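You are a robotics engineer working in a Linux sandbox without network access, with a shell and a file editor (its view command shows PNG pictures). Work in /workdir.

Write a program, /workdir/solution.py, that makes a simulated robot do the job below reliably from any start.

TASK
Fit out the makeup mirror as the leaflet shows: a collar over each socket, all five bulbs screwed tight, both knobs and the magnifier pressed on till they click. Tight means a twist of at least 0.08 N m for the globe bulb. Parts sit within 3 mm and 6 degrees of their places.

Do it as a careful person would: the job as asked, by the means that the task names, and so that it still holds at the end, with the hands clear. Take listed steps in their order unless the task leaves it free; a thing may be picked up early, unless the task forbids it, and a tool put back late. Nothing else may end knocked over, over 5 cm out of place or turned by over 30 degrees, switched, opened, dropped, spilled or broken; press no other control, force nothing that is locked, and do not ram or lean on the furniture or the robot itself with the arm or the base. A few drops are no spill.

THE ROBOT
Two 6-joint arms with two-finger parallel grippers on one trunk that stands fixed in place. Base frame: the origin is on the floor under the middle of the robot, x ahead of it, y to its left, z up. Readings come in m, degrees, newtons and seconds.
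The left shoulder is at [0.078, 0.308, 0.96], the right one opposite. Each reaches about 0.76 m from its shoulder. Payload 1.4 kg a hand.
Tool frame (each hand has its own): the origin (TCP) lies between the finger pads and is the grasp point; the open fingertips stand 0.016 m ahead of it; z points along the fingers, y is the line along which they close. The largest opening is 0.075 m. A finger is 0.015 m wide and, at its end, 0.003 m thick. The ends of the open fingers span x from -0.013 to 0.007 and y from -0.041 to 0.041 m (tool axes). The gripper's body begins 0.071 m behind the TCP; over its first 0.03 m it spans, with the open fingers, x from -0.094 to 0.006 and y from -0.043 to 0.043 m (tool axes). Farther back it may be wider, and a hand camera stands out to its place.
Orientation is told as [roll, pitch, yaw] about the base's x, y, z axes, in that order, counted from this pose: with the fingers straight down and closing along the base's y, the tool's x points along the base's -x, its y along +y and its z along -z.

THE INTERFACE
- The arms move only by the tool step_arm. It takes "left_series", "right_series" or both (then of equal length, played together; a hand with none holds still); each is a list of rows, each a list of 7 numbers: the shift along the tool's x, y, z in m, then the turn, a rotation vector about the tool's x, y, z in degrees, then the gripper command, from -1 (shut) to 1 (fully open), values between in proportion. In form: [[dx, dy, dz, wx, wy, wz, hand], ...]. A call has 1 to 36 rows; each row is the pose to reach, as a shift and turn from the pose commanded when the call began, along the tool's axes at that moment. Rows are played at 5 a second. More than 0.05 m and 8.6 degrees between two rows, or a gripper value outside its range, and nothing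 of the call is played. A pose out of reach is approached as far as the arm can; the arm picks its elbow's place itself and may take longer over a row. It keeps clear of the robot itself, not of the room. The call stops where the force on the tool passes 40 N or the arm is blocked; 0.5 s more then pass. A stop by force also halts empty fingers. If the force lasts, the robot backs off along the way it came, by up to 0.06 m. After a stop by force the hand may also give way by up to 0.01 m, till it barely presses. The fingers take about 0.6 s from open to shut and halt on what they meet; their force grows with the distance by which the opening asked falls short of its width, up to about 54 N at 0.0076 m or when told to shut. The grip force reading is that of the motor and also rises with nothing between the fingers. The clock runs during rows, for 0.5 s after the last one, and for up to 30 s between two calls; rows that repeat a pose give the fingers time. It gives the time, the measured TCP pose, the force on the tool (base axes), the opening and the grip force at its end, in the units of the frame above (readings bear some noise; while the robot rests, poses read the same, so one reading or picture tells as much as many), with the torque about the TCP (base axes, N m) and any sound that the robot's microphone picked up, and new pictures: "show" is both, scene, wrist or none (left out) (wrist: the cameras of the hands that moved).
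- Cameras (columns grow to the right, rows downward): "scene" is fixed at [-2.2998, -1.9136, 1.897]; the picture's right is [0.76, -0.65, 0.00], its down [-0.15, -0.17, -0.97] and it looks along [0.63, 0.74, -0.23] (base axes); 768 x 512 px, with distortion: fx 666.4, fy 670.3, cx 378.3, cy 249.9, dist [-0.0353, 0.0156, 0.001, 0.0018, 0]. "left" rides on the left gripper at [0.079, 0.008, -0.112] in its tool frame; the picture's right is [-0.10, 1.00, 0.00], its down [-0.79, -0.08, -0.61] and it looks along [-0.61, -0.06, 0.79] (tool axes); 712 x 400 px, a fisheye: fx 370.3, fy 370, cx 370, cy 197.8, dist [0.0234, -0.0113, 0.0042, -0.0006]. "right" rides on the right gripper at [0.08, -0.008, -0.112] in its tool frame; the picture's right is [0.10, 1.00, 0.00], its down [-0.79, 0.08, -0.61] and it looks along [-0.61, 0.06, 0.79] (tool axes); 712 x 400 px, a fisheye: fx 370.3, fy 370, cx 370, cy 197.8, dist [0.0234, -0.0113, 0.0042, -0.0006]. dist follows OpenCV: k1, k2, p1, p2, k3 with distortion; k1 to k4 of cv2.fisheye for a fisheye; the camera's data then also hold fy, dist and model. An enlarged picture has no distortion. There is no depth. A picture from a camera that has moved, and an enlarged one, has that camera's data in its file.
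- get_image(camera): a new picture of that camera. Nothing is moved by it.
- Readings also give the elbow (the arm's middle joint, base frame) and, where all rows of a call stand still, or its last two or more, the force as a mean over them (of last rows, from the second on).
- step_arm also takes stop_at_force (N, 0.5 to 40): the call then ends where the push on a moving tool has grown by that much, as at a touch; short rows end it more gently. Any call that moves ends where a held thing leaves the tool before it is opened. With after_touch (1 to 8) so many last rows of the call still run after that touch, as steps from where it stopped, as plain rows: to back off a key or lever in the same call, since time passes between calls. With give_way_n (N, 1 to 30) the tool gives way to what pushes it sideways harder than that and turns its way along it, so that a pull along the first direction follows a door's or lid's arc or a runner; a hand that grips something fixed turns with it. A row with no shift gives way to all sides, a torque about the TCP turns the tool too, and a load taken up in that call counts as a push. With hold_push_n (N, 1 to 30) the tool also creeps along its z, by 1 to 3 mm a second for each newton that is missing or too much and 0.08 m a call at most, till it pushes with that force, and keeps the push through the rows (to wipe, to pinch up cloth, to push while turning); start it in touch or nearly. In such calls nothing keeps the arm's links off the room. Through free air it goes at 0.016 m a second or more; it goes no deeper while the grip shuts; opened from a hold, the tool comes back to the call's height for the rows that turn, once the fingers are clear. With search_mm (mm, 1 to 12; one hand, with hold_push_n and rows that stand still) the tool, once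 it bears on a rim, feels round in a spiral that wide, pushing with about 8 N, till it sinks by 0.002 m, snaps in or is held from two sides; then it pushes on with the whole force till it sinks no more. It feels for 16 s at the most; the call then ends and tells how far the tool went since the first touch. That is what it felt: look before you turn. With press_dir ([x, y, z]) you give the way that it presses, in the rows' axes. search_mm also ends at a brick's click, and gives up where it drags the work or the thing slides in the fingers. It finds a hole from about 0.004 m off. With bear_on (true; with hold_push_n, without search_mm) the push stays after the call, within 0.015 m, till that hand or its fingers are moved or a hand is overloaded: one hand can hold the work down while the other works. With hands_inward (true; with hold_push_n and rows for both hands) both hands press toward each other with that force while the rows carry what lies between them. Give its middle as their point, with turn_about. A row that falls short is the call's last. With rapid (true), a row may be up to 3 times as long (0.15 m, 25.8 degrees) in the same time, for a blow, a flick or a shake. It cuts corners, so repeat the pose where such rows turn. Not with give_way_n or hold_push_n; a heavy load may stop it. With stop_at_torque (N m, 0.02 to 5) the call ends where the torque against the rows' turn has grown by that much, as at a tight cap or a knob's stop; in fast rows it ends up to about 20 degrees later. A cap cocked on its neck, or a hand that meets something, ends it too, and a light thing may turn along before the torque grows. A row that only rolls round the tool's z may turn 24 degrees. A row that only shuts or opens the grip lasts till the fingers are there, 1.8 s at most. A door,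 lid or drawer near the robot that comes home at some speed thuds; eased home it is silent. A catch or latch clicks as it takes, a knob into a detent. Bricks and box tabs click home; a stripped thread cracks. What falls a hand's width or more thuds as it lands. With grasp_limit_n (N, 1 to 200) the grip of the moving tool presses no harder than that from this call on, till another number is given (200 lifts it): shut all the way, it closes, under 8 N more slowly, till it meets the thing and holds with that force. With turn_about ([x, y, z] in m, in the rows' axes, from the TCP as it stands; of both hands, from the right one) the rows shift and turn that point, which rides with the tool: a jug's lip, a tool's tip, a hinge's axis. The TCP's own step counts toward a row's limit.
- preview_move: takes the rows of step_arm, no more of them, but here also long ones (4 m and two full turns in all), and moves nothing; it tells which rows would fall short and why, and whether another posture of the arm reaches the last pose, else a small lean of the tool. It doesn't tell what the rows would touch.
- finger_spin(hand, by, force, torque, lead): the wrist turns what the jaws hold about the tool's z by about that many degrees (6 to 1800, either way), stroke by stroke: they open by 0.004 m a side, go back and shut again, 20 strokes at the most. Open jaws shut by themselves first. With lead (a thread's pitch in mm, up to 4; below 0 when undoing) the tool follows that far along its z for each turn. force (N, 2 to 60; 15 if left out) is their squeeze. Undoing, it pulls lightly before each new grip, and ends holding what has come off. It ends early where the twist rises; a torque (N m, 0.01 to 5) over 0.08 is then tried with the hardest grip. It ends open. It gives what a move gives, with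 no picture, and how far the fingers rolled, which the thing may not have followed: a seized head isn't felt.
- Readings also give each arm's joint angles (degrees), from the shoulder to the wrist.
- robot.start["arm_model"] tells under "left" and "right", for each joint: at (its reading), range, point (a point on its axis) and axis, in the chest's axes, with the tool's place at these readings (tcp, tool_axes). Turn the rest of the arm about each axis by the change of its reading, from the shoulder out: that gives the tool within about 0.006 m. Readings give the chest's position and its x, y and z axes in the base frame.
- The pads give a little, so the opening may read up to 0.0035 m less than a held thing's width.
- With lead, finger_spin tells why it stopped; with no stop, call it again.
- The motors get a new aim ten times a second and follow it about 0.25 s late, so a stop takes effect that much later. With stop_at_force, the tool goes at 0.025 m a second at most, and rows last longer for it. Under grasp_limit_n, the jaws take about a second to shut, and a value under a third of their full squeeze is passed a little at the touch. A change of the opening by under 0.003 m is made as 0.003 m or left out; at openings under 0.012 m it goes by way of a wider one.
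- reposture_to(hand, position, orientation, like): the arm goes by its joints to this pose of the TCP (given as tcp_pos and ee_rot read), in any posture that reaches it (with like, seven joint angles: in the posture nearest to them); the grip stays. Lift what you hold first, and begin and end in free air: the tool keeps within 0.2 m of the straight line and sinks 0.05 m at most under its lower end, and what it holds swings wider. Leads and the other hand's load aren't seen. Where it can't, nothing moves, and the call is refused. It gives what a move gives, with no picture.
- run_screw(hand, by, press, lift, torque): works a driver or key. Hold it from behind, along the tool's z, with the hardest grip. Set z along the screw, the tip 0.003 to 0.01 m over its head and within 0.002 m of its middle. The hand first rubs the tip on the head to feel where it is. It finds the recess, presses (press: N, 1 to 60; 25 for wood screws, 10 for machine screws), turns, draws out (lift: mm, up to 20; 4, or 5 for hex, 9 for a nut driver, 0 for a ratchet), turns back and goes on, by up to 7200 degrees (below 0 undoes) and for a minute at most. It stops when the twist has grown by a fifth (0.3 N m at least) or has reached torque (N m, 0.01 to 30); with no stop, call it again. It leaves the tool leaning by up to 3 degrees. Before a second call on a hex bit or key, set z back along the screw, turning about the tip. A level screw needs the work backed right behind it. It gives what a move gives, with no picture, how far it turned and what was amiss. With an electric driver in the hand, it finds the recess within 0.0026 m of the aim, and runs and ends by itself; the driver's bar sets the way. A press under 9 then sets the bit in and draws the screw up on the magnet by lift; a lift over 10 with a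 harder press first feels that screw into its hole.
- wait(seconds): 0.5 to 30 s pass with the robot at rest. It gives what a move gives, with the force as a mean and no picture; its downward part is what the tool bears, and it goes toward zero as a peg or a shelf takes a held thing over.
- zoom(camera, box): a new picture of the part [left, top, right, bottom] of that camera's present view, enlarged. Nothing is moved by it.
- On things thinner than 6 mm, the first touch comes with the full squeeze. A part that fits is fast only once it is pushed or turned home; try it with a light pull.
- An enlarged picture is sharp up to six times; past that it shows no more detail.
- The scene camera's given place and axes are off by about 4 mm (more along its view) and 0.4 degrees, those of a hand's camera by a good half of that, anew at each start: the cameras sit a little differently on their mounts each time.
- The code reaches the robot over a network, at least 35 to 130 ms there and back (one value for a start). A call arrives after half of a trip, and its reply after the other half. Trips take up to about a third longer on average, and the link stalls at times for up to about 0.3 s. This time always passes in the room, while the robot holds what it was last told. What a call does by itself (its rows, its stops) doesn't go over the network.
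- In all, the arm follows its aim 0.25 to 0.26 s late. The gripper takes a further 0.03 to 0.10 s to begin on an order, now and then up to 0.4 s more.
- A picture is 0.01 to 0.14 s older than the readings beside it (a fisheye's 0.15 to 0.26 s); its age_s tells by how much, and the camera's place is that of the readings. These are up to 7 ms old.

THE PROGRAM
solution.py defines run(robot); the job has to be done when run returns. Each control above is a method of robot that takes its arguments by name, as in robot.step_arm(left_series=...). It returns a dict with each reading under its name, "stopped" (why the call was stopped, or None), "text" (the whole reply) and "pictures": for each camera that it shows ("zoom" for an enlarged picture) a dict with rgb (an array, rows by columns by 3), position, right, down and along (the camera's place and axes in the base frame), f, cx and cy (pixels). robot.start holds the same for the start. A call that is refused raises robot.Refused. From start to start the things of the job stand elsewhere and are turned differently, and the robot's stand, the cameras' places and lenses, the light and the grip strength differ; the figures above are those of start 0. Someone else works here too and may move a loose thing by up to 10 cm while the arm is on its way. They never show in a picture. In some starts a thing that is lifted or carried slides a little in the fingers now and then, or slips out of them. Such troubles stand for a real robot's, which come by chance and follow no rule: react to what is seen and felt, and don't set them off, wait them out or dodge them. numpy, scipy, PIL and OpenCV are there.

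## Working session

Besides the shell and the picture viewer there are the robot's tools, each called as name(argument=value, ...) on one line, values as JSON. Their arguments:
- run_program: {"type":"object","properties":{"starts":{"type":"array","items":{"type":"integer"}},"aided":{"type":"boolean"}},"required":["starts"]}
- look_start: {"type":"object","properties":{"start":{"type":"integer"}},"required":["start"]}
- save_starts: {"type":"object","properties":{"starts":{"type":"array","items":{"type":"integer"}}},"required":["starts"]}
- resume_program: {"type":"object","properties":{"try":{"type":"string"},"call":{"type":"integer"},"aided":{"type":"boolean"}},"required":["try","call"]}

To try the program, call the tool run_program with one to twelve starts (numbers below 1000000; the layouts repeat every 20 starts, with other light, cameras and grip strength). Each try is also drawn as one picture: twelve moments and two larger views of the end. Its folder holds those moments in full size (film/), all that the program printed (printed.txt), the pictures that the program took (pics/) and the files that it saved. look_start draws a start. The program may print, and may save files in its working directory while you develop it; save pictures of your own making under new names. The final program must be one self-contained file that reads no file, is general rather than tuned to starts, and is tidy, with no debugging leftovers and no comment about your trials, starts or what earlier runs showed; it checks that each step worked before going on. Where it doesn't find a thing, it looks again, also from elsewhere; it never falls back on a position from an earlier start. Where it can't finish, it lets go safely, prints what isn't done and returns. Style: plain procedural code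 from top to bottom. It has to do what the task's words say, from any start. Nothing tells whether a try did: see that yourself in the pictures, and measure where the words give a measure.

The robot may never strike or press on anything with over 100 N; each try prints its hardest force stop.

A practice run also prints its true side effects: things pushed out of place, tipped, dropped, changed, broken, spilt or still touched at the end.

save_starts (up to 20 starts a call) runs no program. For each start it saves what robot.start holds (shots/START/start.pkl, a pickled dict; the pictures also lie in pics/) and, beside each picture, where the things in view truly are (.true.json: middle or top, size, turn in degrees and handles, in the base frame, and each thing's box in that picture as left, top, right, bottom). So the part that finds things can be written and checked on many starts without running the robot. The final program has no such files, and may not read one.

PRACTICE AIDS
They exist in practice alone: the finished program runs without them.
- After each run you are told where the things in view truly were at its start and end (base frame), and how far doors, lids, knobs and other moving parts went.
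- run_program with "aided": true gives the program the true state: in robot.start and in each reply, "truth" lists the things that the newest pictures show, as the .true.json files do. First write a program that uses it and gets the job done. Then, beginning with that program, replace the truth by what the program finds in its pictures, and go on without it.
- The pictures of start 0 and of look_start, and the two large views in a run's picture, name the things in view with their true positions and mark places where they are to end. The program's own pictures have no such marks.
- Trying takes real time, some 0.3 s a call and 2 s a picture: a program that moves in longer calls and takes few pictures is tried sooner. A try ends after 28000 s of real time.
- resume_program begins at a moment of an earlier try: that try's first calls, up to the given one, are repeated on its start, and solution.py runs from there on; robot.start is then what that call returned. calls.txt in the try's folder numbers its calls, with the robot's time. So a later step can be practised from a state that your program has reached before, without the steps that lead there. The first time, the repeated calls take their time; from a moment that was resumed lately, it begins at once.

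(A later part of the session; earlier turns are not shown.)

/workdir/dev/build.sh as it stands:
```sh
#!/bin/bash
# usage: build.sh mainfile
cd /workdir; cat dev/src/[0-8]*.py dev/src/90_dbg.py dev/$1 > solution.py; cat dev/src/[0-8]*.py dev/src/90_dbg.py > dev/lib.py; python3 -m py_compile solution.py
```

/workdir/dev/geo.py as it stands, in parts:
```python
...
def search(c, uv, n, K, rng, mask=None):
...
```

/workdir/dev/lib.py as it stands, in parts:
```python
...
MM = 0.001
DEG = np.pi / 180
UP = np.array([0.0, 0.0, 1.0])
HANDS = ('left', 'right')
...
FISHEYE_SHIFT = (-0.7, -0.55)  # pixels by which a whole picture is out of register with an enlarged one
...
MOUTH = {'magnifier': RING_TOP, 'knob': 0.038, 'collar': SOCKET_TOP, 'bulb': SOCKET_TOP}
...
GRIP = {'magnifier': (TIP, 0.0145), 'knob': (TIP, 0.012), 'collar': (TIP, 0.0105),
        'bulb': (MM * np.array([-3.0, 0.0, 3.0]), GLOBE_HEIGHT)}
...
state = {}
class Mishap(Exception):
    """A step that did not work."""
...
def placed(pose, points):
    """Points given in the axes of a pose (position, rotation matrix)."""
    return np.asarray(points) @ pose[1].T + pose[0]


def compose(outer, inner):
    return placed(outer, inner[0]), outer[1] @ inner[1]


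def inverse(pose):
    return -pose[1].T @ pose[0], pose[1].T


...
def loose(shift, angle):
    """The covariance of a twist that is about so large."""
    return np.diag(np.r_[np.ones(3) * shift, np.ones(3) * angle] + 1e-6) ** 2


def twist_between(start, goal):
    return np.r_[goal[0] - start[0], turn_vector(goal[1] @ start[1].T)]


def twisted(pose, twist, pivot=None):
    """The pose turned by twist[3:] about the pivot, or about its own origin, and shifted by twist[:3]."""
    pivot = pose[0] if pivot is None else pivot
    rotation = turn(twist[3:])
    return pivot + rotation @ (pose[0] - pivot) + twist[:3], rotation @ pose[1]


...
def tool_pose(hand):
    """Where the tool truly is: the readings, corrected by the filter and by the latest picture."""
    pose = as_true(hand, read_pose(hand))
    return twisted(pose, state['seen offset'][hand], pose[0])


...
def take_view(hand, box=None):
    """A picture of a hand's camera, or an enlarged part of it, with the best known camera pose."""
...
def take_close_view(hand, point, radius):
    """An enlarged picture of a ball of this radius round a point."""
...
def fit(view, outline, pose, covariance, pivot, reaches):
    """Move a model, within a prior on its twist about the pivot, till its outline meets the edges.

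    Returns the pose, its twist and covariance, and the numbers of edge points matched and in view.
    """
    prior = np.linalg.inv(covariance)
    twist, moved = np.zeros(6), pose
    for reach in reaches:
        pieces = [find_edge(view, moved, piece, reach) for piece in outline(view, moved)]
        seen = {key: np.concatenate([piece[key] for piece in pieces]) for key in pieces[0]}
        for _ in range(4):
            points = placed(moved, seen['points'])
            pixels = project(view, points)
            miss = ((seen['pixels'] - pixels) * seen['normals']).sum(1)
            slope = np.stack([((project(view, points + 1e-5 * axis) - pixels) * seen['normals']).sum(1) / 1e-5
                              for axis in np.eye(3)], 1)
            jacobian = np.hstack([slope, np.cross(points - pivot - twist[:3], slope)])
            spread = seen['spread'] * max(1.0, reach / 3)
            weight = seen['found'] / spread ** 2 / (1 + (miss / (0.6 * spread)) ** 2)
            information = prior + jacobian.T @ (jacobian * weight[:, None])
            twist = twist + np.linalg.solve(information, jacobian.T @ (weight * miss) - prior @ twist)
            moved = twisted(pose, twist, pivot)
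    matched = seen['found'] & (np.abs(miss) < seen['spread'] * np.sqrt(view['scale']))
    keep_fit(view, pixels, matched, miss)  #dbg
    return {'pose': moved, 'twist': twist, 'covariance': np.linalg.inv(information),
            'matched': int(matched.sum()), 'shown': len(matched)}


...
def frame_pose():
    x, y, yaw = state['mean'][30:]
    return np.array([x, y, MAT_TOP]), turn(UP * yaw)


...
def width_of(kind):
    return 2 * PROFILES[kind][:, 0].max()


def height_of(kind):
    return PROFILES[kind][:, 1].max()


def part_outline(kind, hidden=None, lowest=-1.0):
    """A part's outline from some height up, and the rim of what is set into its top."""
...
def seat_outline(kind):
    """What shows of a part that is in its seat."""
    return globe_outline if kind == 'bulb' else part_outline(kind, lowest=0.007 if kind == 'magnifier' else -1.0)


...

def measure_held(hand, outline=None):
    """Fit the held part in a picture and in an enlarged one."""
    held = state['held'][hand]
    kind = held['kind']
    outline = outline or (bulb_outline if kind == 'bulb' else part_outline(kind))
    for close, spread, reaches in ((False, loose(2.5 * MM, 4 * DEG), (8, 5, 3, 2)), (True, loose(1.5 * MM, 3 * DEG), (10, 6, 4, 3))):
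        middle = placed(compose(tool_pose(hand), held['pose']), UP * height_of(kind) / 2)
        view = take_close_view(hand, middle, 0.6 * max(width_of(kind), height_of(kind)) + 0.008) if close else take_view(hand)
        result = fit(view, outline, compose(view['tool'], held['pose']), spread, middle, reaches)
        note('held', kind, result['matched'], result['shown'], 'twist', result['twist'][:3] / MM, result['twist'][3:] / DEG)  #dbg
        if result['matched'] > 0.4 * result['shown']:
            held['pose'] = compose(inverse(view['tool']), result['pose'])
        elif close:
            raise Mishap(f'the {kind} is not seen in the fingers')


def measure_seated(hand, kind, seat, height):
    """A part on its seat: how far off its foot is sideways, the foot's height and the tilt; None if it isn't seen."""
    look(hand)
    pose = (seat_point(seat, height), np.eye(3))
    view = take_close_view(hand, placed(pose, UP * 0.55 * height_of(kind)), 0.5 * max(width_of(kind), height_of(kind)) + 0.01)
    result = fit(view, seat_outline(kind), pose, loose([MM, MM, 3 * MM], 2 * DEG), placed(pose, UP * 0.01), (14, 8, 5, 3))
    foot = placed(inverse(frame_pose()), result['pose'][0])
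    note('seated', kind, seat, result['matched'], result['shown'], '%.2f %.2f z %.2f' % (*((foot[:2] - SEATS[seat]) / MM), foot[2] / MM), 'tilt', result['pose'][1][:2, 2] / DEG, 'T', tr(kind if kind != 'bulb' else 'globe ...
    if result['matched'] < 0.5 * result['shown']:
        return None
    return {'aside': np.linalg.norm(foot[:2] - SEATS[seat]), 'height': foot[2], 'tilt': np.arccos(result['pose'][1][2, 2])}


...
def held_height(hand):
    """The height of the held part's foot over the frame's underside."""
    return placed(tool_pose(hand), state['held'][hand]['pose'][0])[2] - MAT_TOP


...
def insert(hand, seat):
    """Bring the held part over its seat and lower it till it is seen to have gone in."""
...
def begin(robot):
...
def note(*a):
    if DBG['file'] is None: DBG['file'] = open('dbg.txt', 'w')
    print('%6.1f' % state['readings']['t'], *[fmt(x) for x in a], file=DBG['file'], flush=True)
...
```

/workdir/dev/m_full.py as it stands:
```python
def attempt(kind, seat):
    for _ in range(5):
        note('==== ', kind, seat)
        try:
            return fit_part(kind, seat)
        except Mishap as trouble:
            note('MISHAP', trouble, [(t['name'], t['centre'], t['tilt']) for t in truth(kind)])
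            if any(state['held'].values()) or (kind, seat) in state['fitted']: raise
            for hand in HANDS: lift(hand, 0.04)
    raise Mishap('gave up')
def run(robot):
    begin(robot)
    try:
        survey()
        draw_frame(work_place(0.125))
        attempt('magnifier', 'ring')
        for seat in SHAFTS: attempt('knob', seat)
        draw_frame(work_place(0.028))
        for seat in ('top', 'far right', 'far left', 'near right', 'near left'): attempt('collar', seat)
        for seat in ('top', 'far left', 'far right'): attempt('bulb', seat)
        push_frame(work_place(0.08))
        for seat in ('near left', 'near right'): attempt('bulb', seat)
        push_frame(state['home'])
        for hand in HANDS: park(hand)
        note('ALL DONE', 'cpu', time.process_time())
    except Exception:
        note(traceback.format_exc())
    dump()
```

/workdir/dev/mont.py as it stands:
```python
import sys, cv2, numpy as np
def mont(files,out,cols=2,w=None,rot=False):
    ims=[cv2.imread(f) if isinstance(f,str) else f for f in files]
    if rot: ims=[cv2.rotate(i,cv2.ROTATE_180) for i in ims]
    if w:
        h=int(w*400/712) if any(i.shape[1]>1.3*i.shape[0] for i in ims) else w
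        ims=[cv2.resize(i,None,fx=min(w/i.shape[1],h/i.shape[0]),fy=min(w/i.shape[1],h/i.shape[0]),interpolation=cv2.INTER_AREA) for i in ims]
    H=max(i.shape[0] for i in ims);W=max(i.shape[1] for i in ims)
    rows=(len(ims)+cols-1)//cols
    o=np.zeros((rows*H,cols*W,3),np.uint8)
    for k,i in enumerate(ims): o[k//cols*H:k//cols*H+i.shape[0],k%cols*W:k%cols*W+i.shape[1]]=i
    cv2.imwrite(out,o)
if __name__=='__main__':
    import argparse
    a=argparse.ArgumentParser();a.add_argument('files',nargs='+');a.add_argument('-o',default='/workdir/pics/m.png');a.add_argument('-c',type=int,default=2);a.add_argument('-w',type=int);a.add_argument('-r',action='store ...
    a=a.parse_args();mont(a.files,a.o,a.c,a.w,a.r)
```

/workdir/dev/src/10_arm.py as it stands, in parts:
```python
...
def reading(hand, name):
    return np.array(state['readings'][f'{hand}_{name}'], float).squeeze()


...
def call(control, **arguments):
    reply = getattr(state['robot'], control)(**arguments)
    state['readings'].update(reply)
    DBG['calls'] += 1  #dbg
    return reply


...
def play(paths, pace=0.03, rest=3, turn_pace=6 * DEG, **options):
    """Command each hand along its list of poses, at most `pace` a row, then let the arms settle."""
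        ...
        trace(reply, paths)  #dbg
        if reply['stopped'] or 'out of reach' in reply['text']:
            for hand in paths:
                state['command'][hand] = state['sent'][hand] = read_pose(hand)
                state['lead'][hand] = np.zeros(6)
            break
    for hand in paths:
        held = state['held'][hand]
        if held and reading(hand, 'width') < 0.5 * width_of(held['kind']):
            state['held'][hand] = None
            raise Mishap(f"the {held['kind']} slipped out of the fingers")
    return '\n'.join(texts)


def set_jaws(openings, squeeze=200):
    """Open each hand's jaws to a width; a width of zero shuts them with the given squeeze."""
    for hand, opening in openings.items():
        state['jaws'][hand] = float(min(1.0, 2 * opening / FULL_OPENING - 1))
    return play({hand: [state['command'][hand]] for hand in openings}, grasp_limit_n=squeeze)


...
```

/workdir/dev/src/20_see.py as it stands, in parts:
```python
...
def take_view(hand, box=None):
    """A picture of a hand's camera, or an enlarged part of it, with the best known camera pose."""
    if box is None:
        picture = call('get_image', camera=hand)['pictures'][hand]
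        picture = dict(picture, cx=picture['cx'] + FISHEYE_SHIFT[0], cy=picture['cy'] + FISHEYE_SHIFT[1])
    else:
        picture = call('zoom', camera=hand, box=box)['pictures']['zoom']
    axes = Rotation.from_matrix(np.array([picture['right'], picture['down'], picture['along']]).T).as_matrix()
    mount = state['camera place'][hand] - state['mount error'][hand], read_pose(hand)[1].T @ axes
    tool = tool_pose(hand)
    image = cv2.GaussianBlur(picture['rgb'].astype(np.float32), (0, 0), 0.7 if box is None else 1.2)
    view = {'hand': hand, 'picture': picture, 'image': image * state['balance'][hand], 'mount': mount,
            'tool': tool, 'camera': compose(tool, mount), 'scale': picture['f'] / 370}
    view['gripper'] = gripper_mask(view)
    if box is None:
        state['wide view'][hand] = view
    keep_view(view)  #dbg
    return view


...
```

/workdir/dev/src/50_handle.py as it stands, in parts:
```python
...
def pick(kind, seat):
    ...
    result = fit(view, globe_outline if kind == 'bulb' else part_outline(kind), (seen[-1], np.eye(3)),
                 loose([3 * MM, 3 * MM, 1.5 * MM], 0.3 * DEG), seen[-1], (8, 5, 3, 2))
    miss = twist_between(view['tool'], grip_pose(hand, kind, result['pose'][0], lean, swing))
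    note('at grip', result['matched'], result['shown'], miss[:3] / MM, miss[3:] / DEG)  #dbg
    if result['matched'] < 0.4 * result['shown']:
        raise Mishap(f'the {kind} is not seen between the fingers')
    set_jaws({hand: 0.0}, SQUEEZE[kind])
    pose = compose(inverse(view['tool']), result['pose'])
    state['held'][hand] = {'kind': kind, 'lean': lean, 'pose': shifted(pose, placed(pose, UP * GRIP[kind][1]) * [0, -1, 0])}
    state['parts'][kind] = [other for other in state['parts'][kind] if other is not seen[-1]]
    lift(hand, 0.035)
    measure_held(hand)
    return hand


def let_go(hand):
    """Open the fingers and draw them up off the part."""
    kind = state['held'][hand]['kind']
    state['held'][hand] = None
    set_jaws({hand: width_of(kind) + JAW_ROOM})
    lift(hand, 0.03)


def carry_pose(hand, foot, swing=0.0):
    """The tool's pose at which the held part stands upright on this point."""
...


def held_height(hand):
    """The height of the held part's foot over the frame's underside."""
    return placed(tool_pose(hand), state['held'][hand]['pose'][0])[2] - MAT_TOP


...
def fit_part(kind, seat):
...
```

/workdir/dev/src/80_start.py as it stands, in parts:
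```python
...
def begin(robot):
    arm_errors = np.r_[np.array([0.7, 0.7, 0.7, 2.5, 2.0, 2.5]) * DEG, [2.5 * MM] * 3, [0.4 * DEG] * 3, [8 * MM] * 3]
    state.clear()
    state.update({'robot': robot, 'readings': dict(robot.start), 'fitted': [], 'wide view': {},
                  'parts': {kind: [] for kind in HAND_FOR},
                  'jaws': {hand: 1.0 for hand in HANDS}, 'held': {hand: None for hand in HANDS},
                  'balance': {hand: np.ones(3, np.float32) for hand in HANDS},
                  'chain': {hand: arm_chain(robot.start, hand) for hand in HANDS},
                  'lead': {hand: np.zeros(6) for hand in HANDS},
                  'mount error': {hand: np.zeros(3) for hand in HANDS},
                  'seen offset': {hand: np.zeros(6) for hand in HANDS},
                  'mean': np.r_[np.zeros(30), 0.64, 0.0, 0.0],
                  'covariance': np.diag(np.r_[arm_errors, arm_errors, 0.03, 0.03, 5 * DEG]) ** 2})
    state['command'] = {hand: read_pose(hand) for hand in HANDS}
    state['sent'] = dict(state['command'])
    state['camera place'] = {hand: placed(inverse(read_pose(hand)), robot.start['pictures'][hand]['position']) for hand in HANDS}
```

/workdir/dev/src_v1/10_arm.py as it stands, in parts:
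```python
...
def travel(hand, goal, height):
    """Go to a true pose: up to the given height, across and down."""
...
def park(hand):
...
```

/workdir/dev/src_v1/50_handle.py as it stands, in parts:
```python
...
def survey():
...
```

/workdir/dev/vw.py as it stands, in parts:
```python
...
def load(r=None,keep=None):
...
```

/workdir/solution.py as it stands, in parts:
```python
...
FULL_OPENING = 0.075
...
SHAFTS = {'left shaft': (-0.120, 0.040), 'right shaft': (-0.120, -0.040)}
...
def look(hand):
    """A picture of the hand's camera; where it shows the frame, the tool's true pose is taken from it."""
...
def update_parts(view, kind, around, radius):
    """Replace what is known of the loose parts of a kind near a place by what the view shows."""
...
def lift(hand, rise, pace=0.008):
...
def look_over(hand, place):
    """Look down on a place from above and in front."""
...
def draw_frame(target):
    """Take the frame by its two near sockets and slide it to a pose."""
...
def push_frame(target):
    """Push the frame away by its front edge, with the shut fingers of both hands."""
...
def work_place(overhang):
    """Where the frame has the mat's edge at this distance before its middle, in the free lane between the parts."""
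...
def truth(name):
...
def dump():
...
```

```bash
cd /workdir; python3 - <<'EOF'
import re
p='dev/src/35_parts.py'; s=open(p).read()
a=s.index('def measure_held'); b=s.index('def measure_seated')
s=s[:a]+'''def fit_slid(view, outline, pose, middle):
    """Fit a part that may have slid or tilted between the fingers, trying the least slides first."""
    slides = [(shift, tilt) for shift in range(-4, 5) for tilt in range(-3, 4)]
    results = []
    for shift, tilt in sorted(slides, key=lambda slide: np.hypot(*slide)):
        slide = np.r_[3 * MM * shift * view['camera'][1][:, 1], 10 * DEG * tilt * view['tool'][1][:, 1]]
        results.append(fit(view, outline, twisted(pose, slide, middle), loose(2.5 * MM, 4 * DEG), middle, (14, 9, 6, 4, 3)))
        best = max(results, key=lambda result: result['share'])
        if best['share'] > 0.74 - 0.002 * len(results):
            break
    best['tries'] = len(results)  #dbg
    return best


def measure_held(hand, outline=None):
    """Find in an enlarged picture how the held part lies in the fingers."""
    held = state['held'][hand]
    kind = held['kind']
    middle = placed(compose(tool_pose(hand), held['pose']), UP * GRIP[kind][1])
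    view = take_close_view(hand, middle - UP * (GRIP[kind][1] - height_of(kind) / 2), 0.6 * max(width_of(kind), height_of(kind)) + 0.01)
    before = compose(view['tool'], held['pose'])
    result = fit_slid(view, outline or (bulb_outline if kind == 'bulb' else part_outline(kind)), before, middle)
    note('held', kind, result['matched'], result['shown'], 'twist', twist_between(before, result['pose'])[:3] / MM, twist_between(before, result['pose'])[3:] / DEG, 'tries', result['tries'])  #dbg
    if result['share'] < 0.5:
        raise Mishap(f'the {kind} is not seen in the fingers')
    held['pose'] = compose(inverse(view['tool']), result['pose'])


'''+s[b:]
open(p,'w').write(s)
p='dev/src/20_see.py'; s=open(p).read()
s=s.replace("""'matched': int(matched.sum()), 'shown': len(matched)}""","""'matched': int(matched.sum()), 'share': matched.sum() / max(len(matched), 1),
            'shown': len(matched),  #dbg
            }""")
open(p,'w').write(s)
EOF
dev/build.sh m_full.py
cat > dev/f3.py <<'EOF'
import os,sys,pickle,re,time
sys.path.insert(0,'/workdir/dev'); os.chdir('/tmp')
from lib import *
import lib
from vw import load, draw
from mont import mont
from f2 import remake as remake0
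def remake(d,n):
    v=[v for v in d['views'] if v['n']==n][0]
    class R:
        start=dict(d['start'],pictures={h:{'position':[0,0,0]} for h in HANDS})
        def get_image(camera): return {'pictures':{camera:dict(v['picture'],cx=v['picture']['cx']-FISHEYE_SHIFT[0],cy=v['picture']['cy']-FISHEYE_SHIFT[1])}}
        def zoom(camera,box): return {'pictures':{'zoom':v['picture']}}
    begin(R); state.update(pickle.loads(v['state'])); state['robot']=R
    return take_view(v['hand'],None if 'model' in v['picture'] else [0,0,1,1])
lib.flush_views=lambda: None
def nodbg():
    lib.keep_view=lambda view: view.update(marks=[],n=0)
if __name__=='__main__':
    nodbg()
    rng=np.random.default_rng(0)
    for run in sys.argv[1:]:
        L=open(f'/workdir/runs/{run}/dbg.txt').read().split('\n')
        pairs=[]
        for i,l in enumerate(L):
            m=re.search(r'view (\d+) (\w+) zoom',l)
            if m and ' held ' in L[i+1] and ' held ' in L[i-1]: pairs.append((int(m[1]),m[2],L[i+1]))
        d=load(run,[n+k for n,_,_ in pairs for k in (-1,0)])
        for n,hand,l in pairs:
            remake(d,n-1); prior=state['held'][hand]['pose']
            z=remake(d,n); held=state['held'][hand]; kind=held['kind']
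            seat=held_height(hand)<MOUTH[kind] and np.abs(placed(inverse(frame_pose()),z['tool'][0])[:2]).max()<0.14 and held_height(hand)>0.02
            outline=seat_outline(kind) if seat else bulb_outline if kind=='bulb' else part_outline(kind)
            p1=compose(z['tool'],held['pose']); mid=placed(p1,UP*GRIP[kind][1])
            old=fit(z,outline,p1,loose(1.5*MM,3*DEG),mid,(10,6,4,3))
            out=[]
            for k in range(2):
                p0=compose(z['tool'],prior)
                if k: p0=twisted(p0,np.r_[z['tool'][1]@(rng.uniform(-6,6,3)*[1,0,1]*MM),z['tool'][1][:,1]*rng.uniform(-20,20)*DEG],mid)
                t=time.time(); r=fit_slid(z,outline,p0,placed(p0,UP*GRIP[kind][1])); tw=twist_between(old['pose'],r['pose'])
                out.append('%.2f n%2d %.1fs d%.1f a%.1f'%(r['share'],r['tries'],time.time()-t,np.linalg.norm(tw[:3])/MM,np.arccos(np.clip(old['pose'][1][:,2]@r['pose'][1][:,2],-1,1))/DEG))
            print(n,kind[:4],'S' if seat else ' ','old %.2f'%old['share'],' | '.join(out))
EOF
python3 dev/f3.py 023_start7 | head -70; python3 dev/f3.py 023_start1 | tail -1;  python3 dev/f3.py 023_start4 | tail -1
```

```text
24 magn   old 0.93 0.94 n 1 0.0s d0.0 a0.0 | 0.94 n 4 0.0s d0.0 a0.0
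27 magn   old 0.93 0.93 n 1 0.0s d0.0 a0.0 | 0.93 n 1 0.0s d0.0 a0.0
34 magn S old 0.88 0.88 n 1 0.0s d0.0 a0.0 | 0.88 n 4 0.0s d0.1 a0.0
44 knob   old 0.85 0.85 n 1 0.0s d0.1 a0.1 | 0.86 n13 0.1s d0.0 a0.1
47 knob   old 0.89 0.89 n 1 0.0s d0.1 a0.1 | 0.62 n58 0.7s d0.4 a0.1
56 knob S old 0.85 0.89 n 1 0.0s d0.0 a0.0 | 0.85 n 2 0.0s d0.0 a0.1
66 knob   old 0.88 0.88 n 1 0.0s d0.0 a0.0 | 0.46 n63 0.7s d4.0 a3.1
69 knob   old 0.84 0.82 n 1 0.0s d0.0 a0.0 | 0.84 n 5 0.1s d0.0 a0.1
78 knob S old 0.84 0.82 n 1 0.0s d0.0 a0.1 | 0.82 n 2 0.0s d0.1 a0.0
93 coll   old 0.76 0.76 n 1 0.0s d0.1 a0.0 | 0.71 n14 0.1s d0.8 a0.1
96 coll   old 0.88 0.88 n 1 0.0s d0.0 a0.0 | 0.86 n 9 0.1s d0.1 a0.0
104 coll S old 0.88 0.90 n 1 0.0s d0.0 a0.0 | 0.90 n 2 0.0s d0.1 a0.0
110 coll   old 0.74 0.69 n27 0.3s d0.1 a0.0 | 0.75 n 7 0.1s d0.8 a0.1
113 coll   old 0.90 0.89 n 1 0.0s d0.1 a0.0 | 0.89 n 9 0.1s d0.2 a0.1
120 coll S old 0.91 0.90 n 1 0.0s d0.0 a0.0 | 0.88 n 4 0.0s d0.0 a0.0
126 coll   old 0.78 0.75 n 1 0.0s d0.2 a0.0 | 0.75 n 2 0.0s d0.3 a0.0
129 coll   old 0.85 0.88 n 1 0.0s d0.2 a0.0 | 0.88 n 6 0.1s d0.2 a0.0
133 coll S old 0.89 0.90 n 1 0.0s d0.0 a0.0 | 0.90 n 3 0.0s d0.0 a0.0
142 coll   old 0.81 0.81 n 5 0.0s d0.0 a0.0 | 0.81 n 5 0.0s d0.0 a0.0
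145 coll   old 0.78 0.80 n 1 0.0s d0.0 a0.0 | 0.79 n 5 0.0s d0.1 a0.0
154 coll S old 0.81 0.81 n 1 0.0s d0.1 a0.0 | 0.81 n 8 0.1s d0.0 a0.0
160 coll   old 0.84 0.82 n 1 0.0s d0.1 a0.0 | 0.82 n 8 0.1s d0.1 a0.0
163 coll   old 0.89 0.89 n 1 0.0s d0.1 a0.0 | 0.89 n11 0.1s d0.2 a0.1
167 coll S old 0.90 0.90 n 1 0.0s d0.0 a0.0 | 0.50 n63 0.7s d2.9 a3.3
174 bulb   old 0.83 0.84 n 1 0.0s d0.0 a0.1 | 0.85 n 1 0.0s d0.2 a0.4
177 bulb   old 0.78 0.83 n 1 0.0s d0.0 a0.1 | 0.84 n 3 0.1s d0.1 a0.3
181 bulb S old 0.77 0.77 n 1 0.0s d0.0 a0.0 | 0.81 n 6 0.1s d0.2 a0.7
200 bulb   old 0.83 0.83 n 1 0.0s d0.0 a0.0 | 0.87 n15 0.3s d0.0 a0.1
203 bulb   old 0.89 0.88 n 1 0.0s d0.0 a0.0 | 0.89 n 5 0.1s d0.0 a0.0
209 bulb S old 0.79 0.79 n 1 0.0s d0.1 a0.2 | 0.82 n21 0.4s d0.4 a0.8
226 bulb   old 0.88 0.89 n 1 0.0s d0.1 a0.0 | 0.89 n 5 0.1s d0.0 a0.1
229 bulb   old 0.82 0.84 n 1 0.0s d0.0 a0.1 | 0.84 n 4 0.1s d0.0 a0.1
234 bulb S old 0.83 0.81 n 1 0.0s d0.0 a0.1 | 0.81 n 2 0.0s d0.0 a0.1
256 bulb   old 0.84 0.85 n 1 0.0s d0.0 a0.0 | 0.85 n 5 0.1s d0.1 a0.2
259 bulb   old 0.95 0.93 n 1 0.0s d0.1 a0.0 | 0.95 n13 0.2s d0.1 a0.1
270 bulb S old 0.89 0.88 n 1 0.0s d0.0 a0.2 | 0.76 n 8 0.1s d14.2 a21.0
279 bulb S old 0.82 0.82 n 1 0.0s d0.0 a0.1 | 0.82 n 2 0.0s d0.3 a1.1
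296 bulb   old 0.84 0.84 n 1 0.0s d0.1 a0.0 | 0.84 n 2 0.1s d0.1 a0.1
299 bulb   old 0.78 0.78 n 1 0.0s d0.0 a0.0 | 0.74 n 2 0.0s d0.3 a0.6
306 bulb S old 0.77 0.81 n 1 0.0s d0.0 a0.1 | 0.76 n20 0.3s d19.6 a29.1
162 coll   old 0.25 0.79 n 5 0.1s d0.7 a6.7 | 0.76 n18 0.2s d0.6 a6.6
147 coll   old 0.25 0.80 n 5 0.0s d1.6 a6.9 | 0.80 n18 0.2s d1.5 a6.8
```

```bash
cd /workdir; python3 - <<'EOF'
p='dev/src/35_parts.py'; s=open(p).read()
a=s.index('def fit_slid'); b=s.index('def measure_held')
s=s[:a]+'''def fit_slid(view, outline, pose, middle):
    """Fit a part that may have slid or tilted between the fingers, trying the least slides first."""
    slides = [(shift, tilt) for shift in range(-4, 5) for tilt in range(-3, 4)]
    best, best_score = None, -1.0
    for count, (shift, tilt) in enumerate(sorted(slides, key=lambda slide: np.hypot(*slide))):
        result = {'pose': twisted(pose, np.r_[3 * MM * shift * view['camera'][1][:, 1], 10 * DEG * tilt * view['tool'][1][:, 1]], middle)}
        for reaches in ((14, 9, 6), (6, 4, 3)):
            result = fit(view, outline, result['pose'], loose(3 * MM, 4 * DEG), middle, reaches)
        score = result['share'] - 0.02 * np.hypot(shift, tilt)
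        if score > best_score:
            best, best_score = result, score
        if best['share'] > 0.74 - 0.002 * count:
            break
    best['tries'] = count + 1  #dbg
    return best


'''+s[b:]
open(p,'w').write(s)
EOF
dev/build.sh m_full.py;  for r in 023_start7 023_start6 023_start0 021_start2; do python3 dev/f3.py $r; done > /tmp/o.txt; wc -l /tmp/o.txt; python3 - <<'EOF'
import re
for l in open('/tmp/o.txt'):
    m=re.findall(r'([\d.]+) n\s*(\d+) [\d.]+s d([\d.]+) a([\d.]+)',l)
    if any(float(x[2])>1 or float(x[3])>1.5 or float(x[0])<0.65 for x in m): print(l.rstrip())
EOF
```

```text
121 /tmp/o.txt
66 knob   old 0.88 0.88 n 1 0.0s d0.0 a0.1 | 0.50 n63 0.7s d1.8 a1.2
270 bulb S old 0.89 0.89 n 1 0.0s d0.0 a0.2 | 0.80 n 8 0.2s d15.5 a23.1
306 bulb S old 0.77 0.79 n 1 0.0s d0.0 a0.1 | 0.73 n20 0.4s d18.2 a27.1
72 knob S old 0.74 0.64 n53 0.6s d0.3 a0.1 | 0.66 n40 0.5s d1.3 a1.4
161 bulb   old 0.83 0.82 n 1 0.0s d0.0 a0.1 | 0.78 n 1 0.0s d1.4 a2.4
182 bulb   old 0.83 0.84 n 1 0.0s d0.0 a0.2 | 0.79 n11 0.2s d26.4 a39.2
179 bulb   old 0.86 0.86 n 1 0.0s d0.0 a0.0 | 0.81 n 1 0.0s d1.1 a1.7
270 bulb   old 0.84 0.87 n 1 0.0s d0.0 a0.1 | 0.84 n18 0.4s d23.1 a34.2Traceback (most recent call last):
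  File "/workdir/dev/f3.py", line 28, in <module>
    d=load(run,[n+k for n,_,_ in pairs for k in (-1,0)])
  File "/workdir/dev/vw.py", line 9, in load
    d=load_views(rundir(r)+'/views.pkl',keep)
  File "/workdir/dev/lib.py", line 1257, in load_views
    f = open(path, 'rb'); d = pickle.load(f)
FileNotFoundError: [Errno 2] No such file or directory: '/workdir/runs/021_start2/views.pkl'
```

```bash
cd /workdir; python3 - <<'EOF'
p='dev/src/35_parts.py'; s=open(p).read()
a=s.index('def fit_slid'); b=s.index('def measure_held')
s=s[:a]+'''def fit_slid(view, outline, pose, middle):
    """Fit a part that may have slid or tilted between the fingers, trying the least slides first."""
    slides = [(shift, tilt) for shift in range(-4, 5) for tilt in range(-3, 4)]
    points = sum(len(piece['points']) for piece in outline(view, pose))
    best = None
    for count, (shift, tilt) in enumerate(sorted(slides, key=lambda slide: np.hypot(*slide))):
        result = {'pose': twisted(pose, np.r_[3 * MM * shift * view['camera'][1][:, 1], 10 * DEG * tilt * view['tool'][1][:, 1]], middle)}
        for reaches in ((14, 9, 6), (6, 4, 3)):
            result = fit(view, outline, result['pose'], loose(3 * MM, 4 * DEG), middle, reaches)
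        result['share'] = min(result['share'], result['matched'] / points)
        result['score'] = result['share'] - 0.02 * np.hypot(shift, tilt)
        if best is None or result['score'] > best['score']:
            best = result
        if best['share'] > 0.74 - 0.002 * count:
            break
    best['tries'] = count + 1  #dbg
    return best


'''+s[b:]
open(p,'w').write(s)
EOF
dev/build.sh m_full.py;  for r in 023_start7 023_start6 023_start0 ; do python3 dev/f3.py $r; done > /tmp/o.txt; wc -l /tmp/o.txt; python3 - <<'EOF'
import re
for l in open('/tmp/o.txt'):
    m=re.findall(r'([\d.]+) n\s*(\d+) [\d.]+s d([\d.]+) a([\d.]+)',l)
    if any(float(x[2])>1 or float(x[3])>1.5 or float(x[0])<0.65 for x in m): print(l.rstrip())
EOF
ls runs/021_start2 runs/023_start7; python3 dev/vw.py 108 109 110 111 -r 023_start5 -c 2 -w 600 -n
```

```text
121 /tmp/o.txt
66 knob   old 0.88 0.88 n 1 0.0s d0.0 a0.1 | 0.50 n63 0.7s d1.8 a1.2
72 knob S old 0.74 0.64 n53 0.6s d0.3 a0.1 | 0.66 n40 0.5s d1.3 a1.4
179 bulb   old 0.86 0.86 n 1 0.0s d0.0 a0.0 | 0.76 n 1 0.0s d1.1 a1.7
runs/021_start2:
calls.txt
dbg.txt
film
film.png
pics
printed.txt
solution.py

runs/023_start7:
calls.txt
dbg.txt
film
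film.png
pics
printed.txt
solution.py
views.pkl
```

View /workdir/pics/m.png

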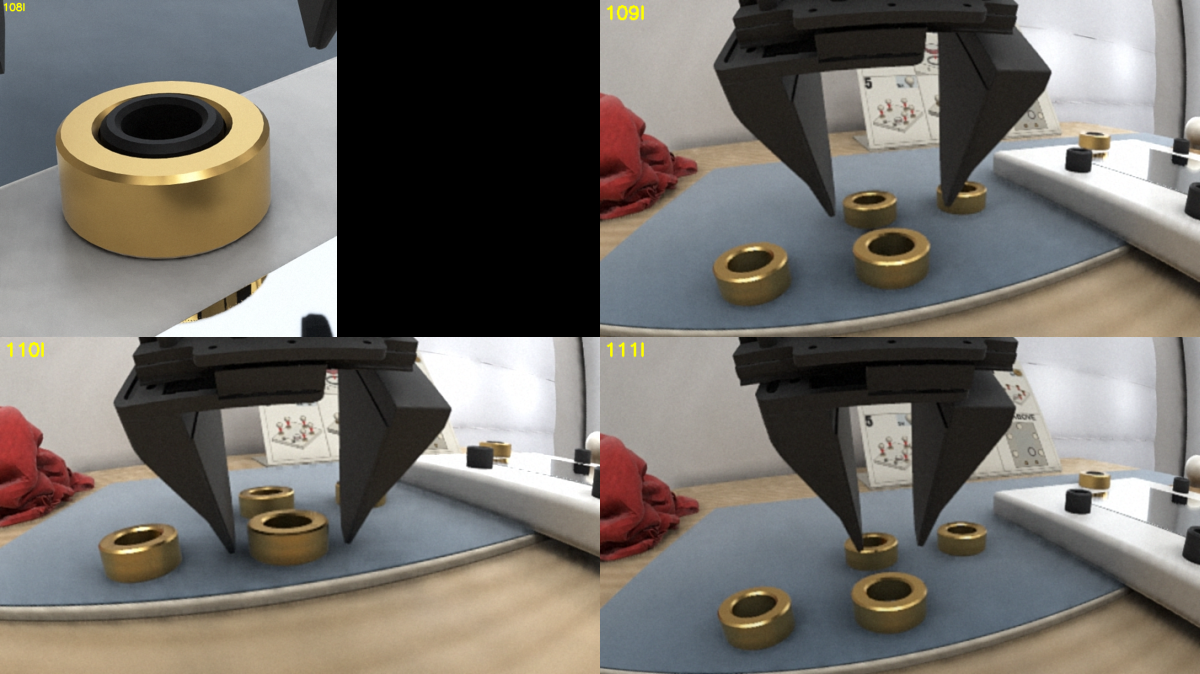

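```bash
cd /workdir; python3 - <<'EOF'
import glob,re,numpy as np,collections
for d in sorted(glob.glob('runs/02[13]_*')):
    out=[];k=0;acc=None;pick=0
    for l in open(d+'/dbg.txt'):
        if 'at grip' in l: k=0; pick+=1
        m=re.search(r'([\d.]+) held (\w+) (\d+) (\d+) twist \[(.*?)\] \[(.*?)\]',l)
        if m:
            v=np.array([*map(float,m[5].split()),*map(float,m[6].split())]); k+=1
            acc=v if k%2 else acc+v
            if k%2==0 and (np.linalg.norm(acc[:3])>(2.5 if k==2 else 1.0) or np.linalg.norm(acc[3:5])>2.5): out.append(f'p{pick}{m[2][:2]}#{k//2}:{np.round(acc[:5],1).tolist()}')
    print(d[5:],pick,' '.join(out))
EOF
python3 -c "
import pickle,glob
d=pickle.load(open(glob.glob('/workdir/shots/*/start.pkl')[0],'rb'));print(d['arm_model']['right']['range'])"; cat runs/023_start5/printed.txt | head; grep -n "38[0-9]\.[0-9]" runs/023_start5/calls.txt | cut -c1-250 | head
```

```text
021_start1 4 p2kn#2:[1.3, 0.0, -4.2, -0.7, 1.6]
021_start2 13 p3kn#1:[2.9, -0.2, 1.7, -0.9, -0.9] p3kn#2:[-0.1, -0.7, -1.9, -1.4, 2.8] p5co#3:[-0.5, 0.0, 1.1, -8.0, -11.0] p7co#1:[-0.3, 0.2, -3.4, 0.8, 1.6]
021_start3 13 p4co#2:[-1.1, 0.6, 0.7, 0.1, 0.2] p5co#2:[-2.1, 1.8, 0.7, -0.0, 0.2] p8co#1:[1.3, 0.2, 2.7, -0.1, -0.3] p13bu#1:[2.2, 0.5, 2.5, 0.6, -0.6]
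023_start0 13 p3kn#1:[3.0, -0.6, 2.2, -0.8, 0.1] p3kn#2:[0.5, 0.3, -1.7, 0.7, -0.4] p4co#2:[-1.3, 1.2, 0.5, -0.0, 0.1] p5co#2:[-1.3, 1.1, 0.4, 0.1, 0.3]
023_start1 8 p4co#2:[-1.2, 1.2, 0.5, 0.1, 0.2] p5co#2:[-1.7, 2.0, 0.9, -0.1, 0.2] p6co#1:[1.6, -0.1, 2.8, -0.1, -0.0] p8co#1:[0.9, -0.3, 2.8, -3.4, -5.7]
023_start4 9 p1ma#1:[2.0, 0.1, 2.2, -0.1, -0.2] p4kn#1:[2.4, -0.8, 2.1, -1.1, -0.8] p5co#2:[-1.4, 1.3, 0.6, -0.0, 0.2] p6co#2:[-1.0, 1.2, 0.6, -0.0, 0.1] p7co#2:[0.1, 0.0, 0.1, 1.0, 2.7] p9co#1:[1.9, -0.3, 1.9, -3.4, -5.9]
023_start5 5 p3kn#3:[0.1, 0.3, -1.3, 2.0, -2.1] p4co#2:[-1.1, 1.3, 0.6, 0.1, 0.1]
023_start6 13 p5co#2:[-0.8, 0.9, 0.5, -0.1, 0.2]
023_start7 13 p4co#2:[-1.2, 1.1, 0.6, 0.2, 0.1] p5co#2:[-0.7, 1.0, 0.5, 0.1, 0.1] p7co#1:[0.2, -0.3, 2.5, -0.1, -0.0] p11bu#1:[-0.3, 0.6, 1.6, 3.4, 0.6] p12bu#3:[0.6, 0.6, -0.1, 2.8, -3.3]
[[-148.0, 173.0], [-88.0, 118.0], [0.0, 0.0], [2.0, 175.0], [-88.0, 88.0], [2.0, 178.0], [-118.0, 118.0]]
245:245 380.6 s step_arm
246:246 380.6 s get_image
247:247 382.9 s step_arm
248:248 384.8 s step_arm
249:249 384.8 s get_image
250:250 385.0 s zoom
```

```bash
cd /workdir; python3 - <<'EOF'
p='dev/src/10_arm.py'; s=open(p).read()
s=s.replace("""        if held and reading(hand, 'width') < 0.5 * width_of(held['kind']):
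            state['held'][hand] = None
            raise Mishap(f"the {held['kind']} slipped out of the fingers")
""","""        if held and ('left the tool' in texts[-1] or reading(hand, 'width') < 0.5 * width_of(held['kind'])):
            state['held'][hand] = None
            state['lost'] = hand, held['kind'], placed(tool_pose(hand), held['pose'][0])
            raise Mishap(f"the {held['kind']} slipped out of the fingers")
""")
s=s.replace("""    state['readings'].update(reply)
""","""    state['readings'].update(reply)
    state['clicks'] += 'snap' in reply['text'] or 'click' in reply['text']
""")
open(p,'w').write(s)
p='dev/src/80_start.py'; s=open(p).read()
s=s.replace("'fitted': [], 'wide view': {},","'fitted': [], 'wide view': {}, 'clicks': 0, 'lost': None,")
s=s.replace("""                  'balance': {hand: np.ones(3, np.float32) for hand in HANDS},
""","")
open(p,'w').write(s)
p='dev/src/20_see.py'; s=open(p).read()
s=s.replace("image * state['balance'][hand]","image")
open(p,'w').write(s)
p='dev/src/50_handle.py'; s=open(p).read()
s=s.replace("""    state['held'][hand] = {'kind': kind, 'lean': lean, 'pose'""","""    state['held'][hand] = {'kind': kind, 'lean': lean, 'from': seen[-1], 'pose'""")
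s=s.replace('''def held_height(hand):''','''def put_back(hand):
    """Set the held part down where it was taken from."""
    held = state['held'][hand]
    travel(hand, carry_pose(hand, held['from'] + UP * 0.02))
    miss = twist_between(look(hand)['tool'], carry_pose(hand, held['from']))
    play({hand: [twisted(state['command'][hand], miss)]}, pace=0.004)
    state['parts'][held['kind']].append(held['from'])
    let_go(hand)


def held_height(hand):''')
open(p,'w').write(s)
EOF
cat > dev/m_full.py <<'EOF'
def recover():
    for hand in HANDS:
        if state['held'][hand]:
            put_back(hand)
    if state['lost']:
        (hand, kind, place), state['lost'] = state['lost'], None
        set_jaws({hand: FULL_OPENING})
        lift(hand, 0.05)
        update_parts(look_over(hand, place), kind, place, 0.14)
        note('LOST', kind, place, [(t['name'], t['centre'], t['tilt']) for t in truth(kind if kind != 'bulb' else 'globe')])
    for hand in HANDS: lift(hand, 0.04)
def attempt(kind, seat):
    for _ in range(5):
        note('==== ', kind, seat)
        try:
            return fit_part(kind, seat)
        except Mishap as trouble:
            note('MISHAP', trouble)
            if (kind, seat) in state['fitted']: raise
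            recover()
    raise Mishap('gave up')
def run(robot):
    begin(robot)
    try:
        survey()
        draw_frame(work_place(0.125))
        attempt('magnifier', 'ring')
        for seat in SHAFTS: attempt('knob', seat)
        draw_frame(work_place(0.028))
        for seat in ('top', 'far right', 'far left', 'near right', 'near left'): attempt('collar', seat)
        for seat in ('top', 'far left', 'far right'): attempt('bulb', seat)
        push_frame(work_place(0.08))
        for seat in ('near left', 'near right'): attempt('bulb', seat)
        push_frame(state['home'])
        for hand in HANDS: park(hand)
        note('ALL DONE', 'cpu', time.process_time())
    except Exception:
        note(traceback.format_exc())
    dump()
EOF
dev/build.sh m_full.py; grep -n "measure_held" solution.py; grep -h "heard" runs/023_start7/dbg.txt | cut -c1-200 | sort | uniq -c | head -5; cat runs/023_start7/printed.txt; rm -f runs/00*/views.pkl runs/01*/views.pkl; free -m
```

```text
778:def measure_held(hand, outline=None):
1006:    measure_held(hand)
1050:        measure_held(hand)
1057:                measure_held(hand, seat_outline(kind))
      1  141.7    !! ['heard: snap']
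      1  224.4    !! ['heard: snap']
      1  304.8    !! ['heard: snap']
               total        used        free      shared  buff/cache   available
Mem:            3984         350        2995          13         874        3634
Swap:              0           0           0
```

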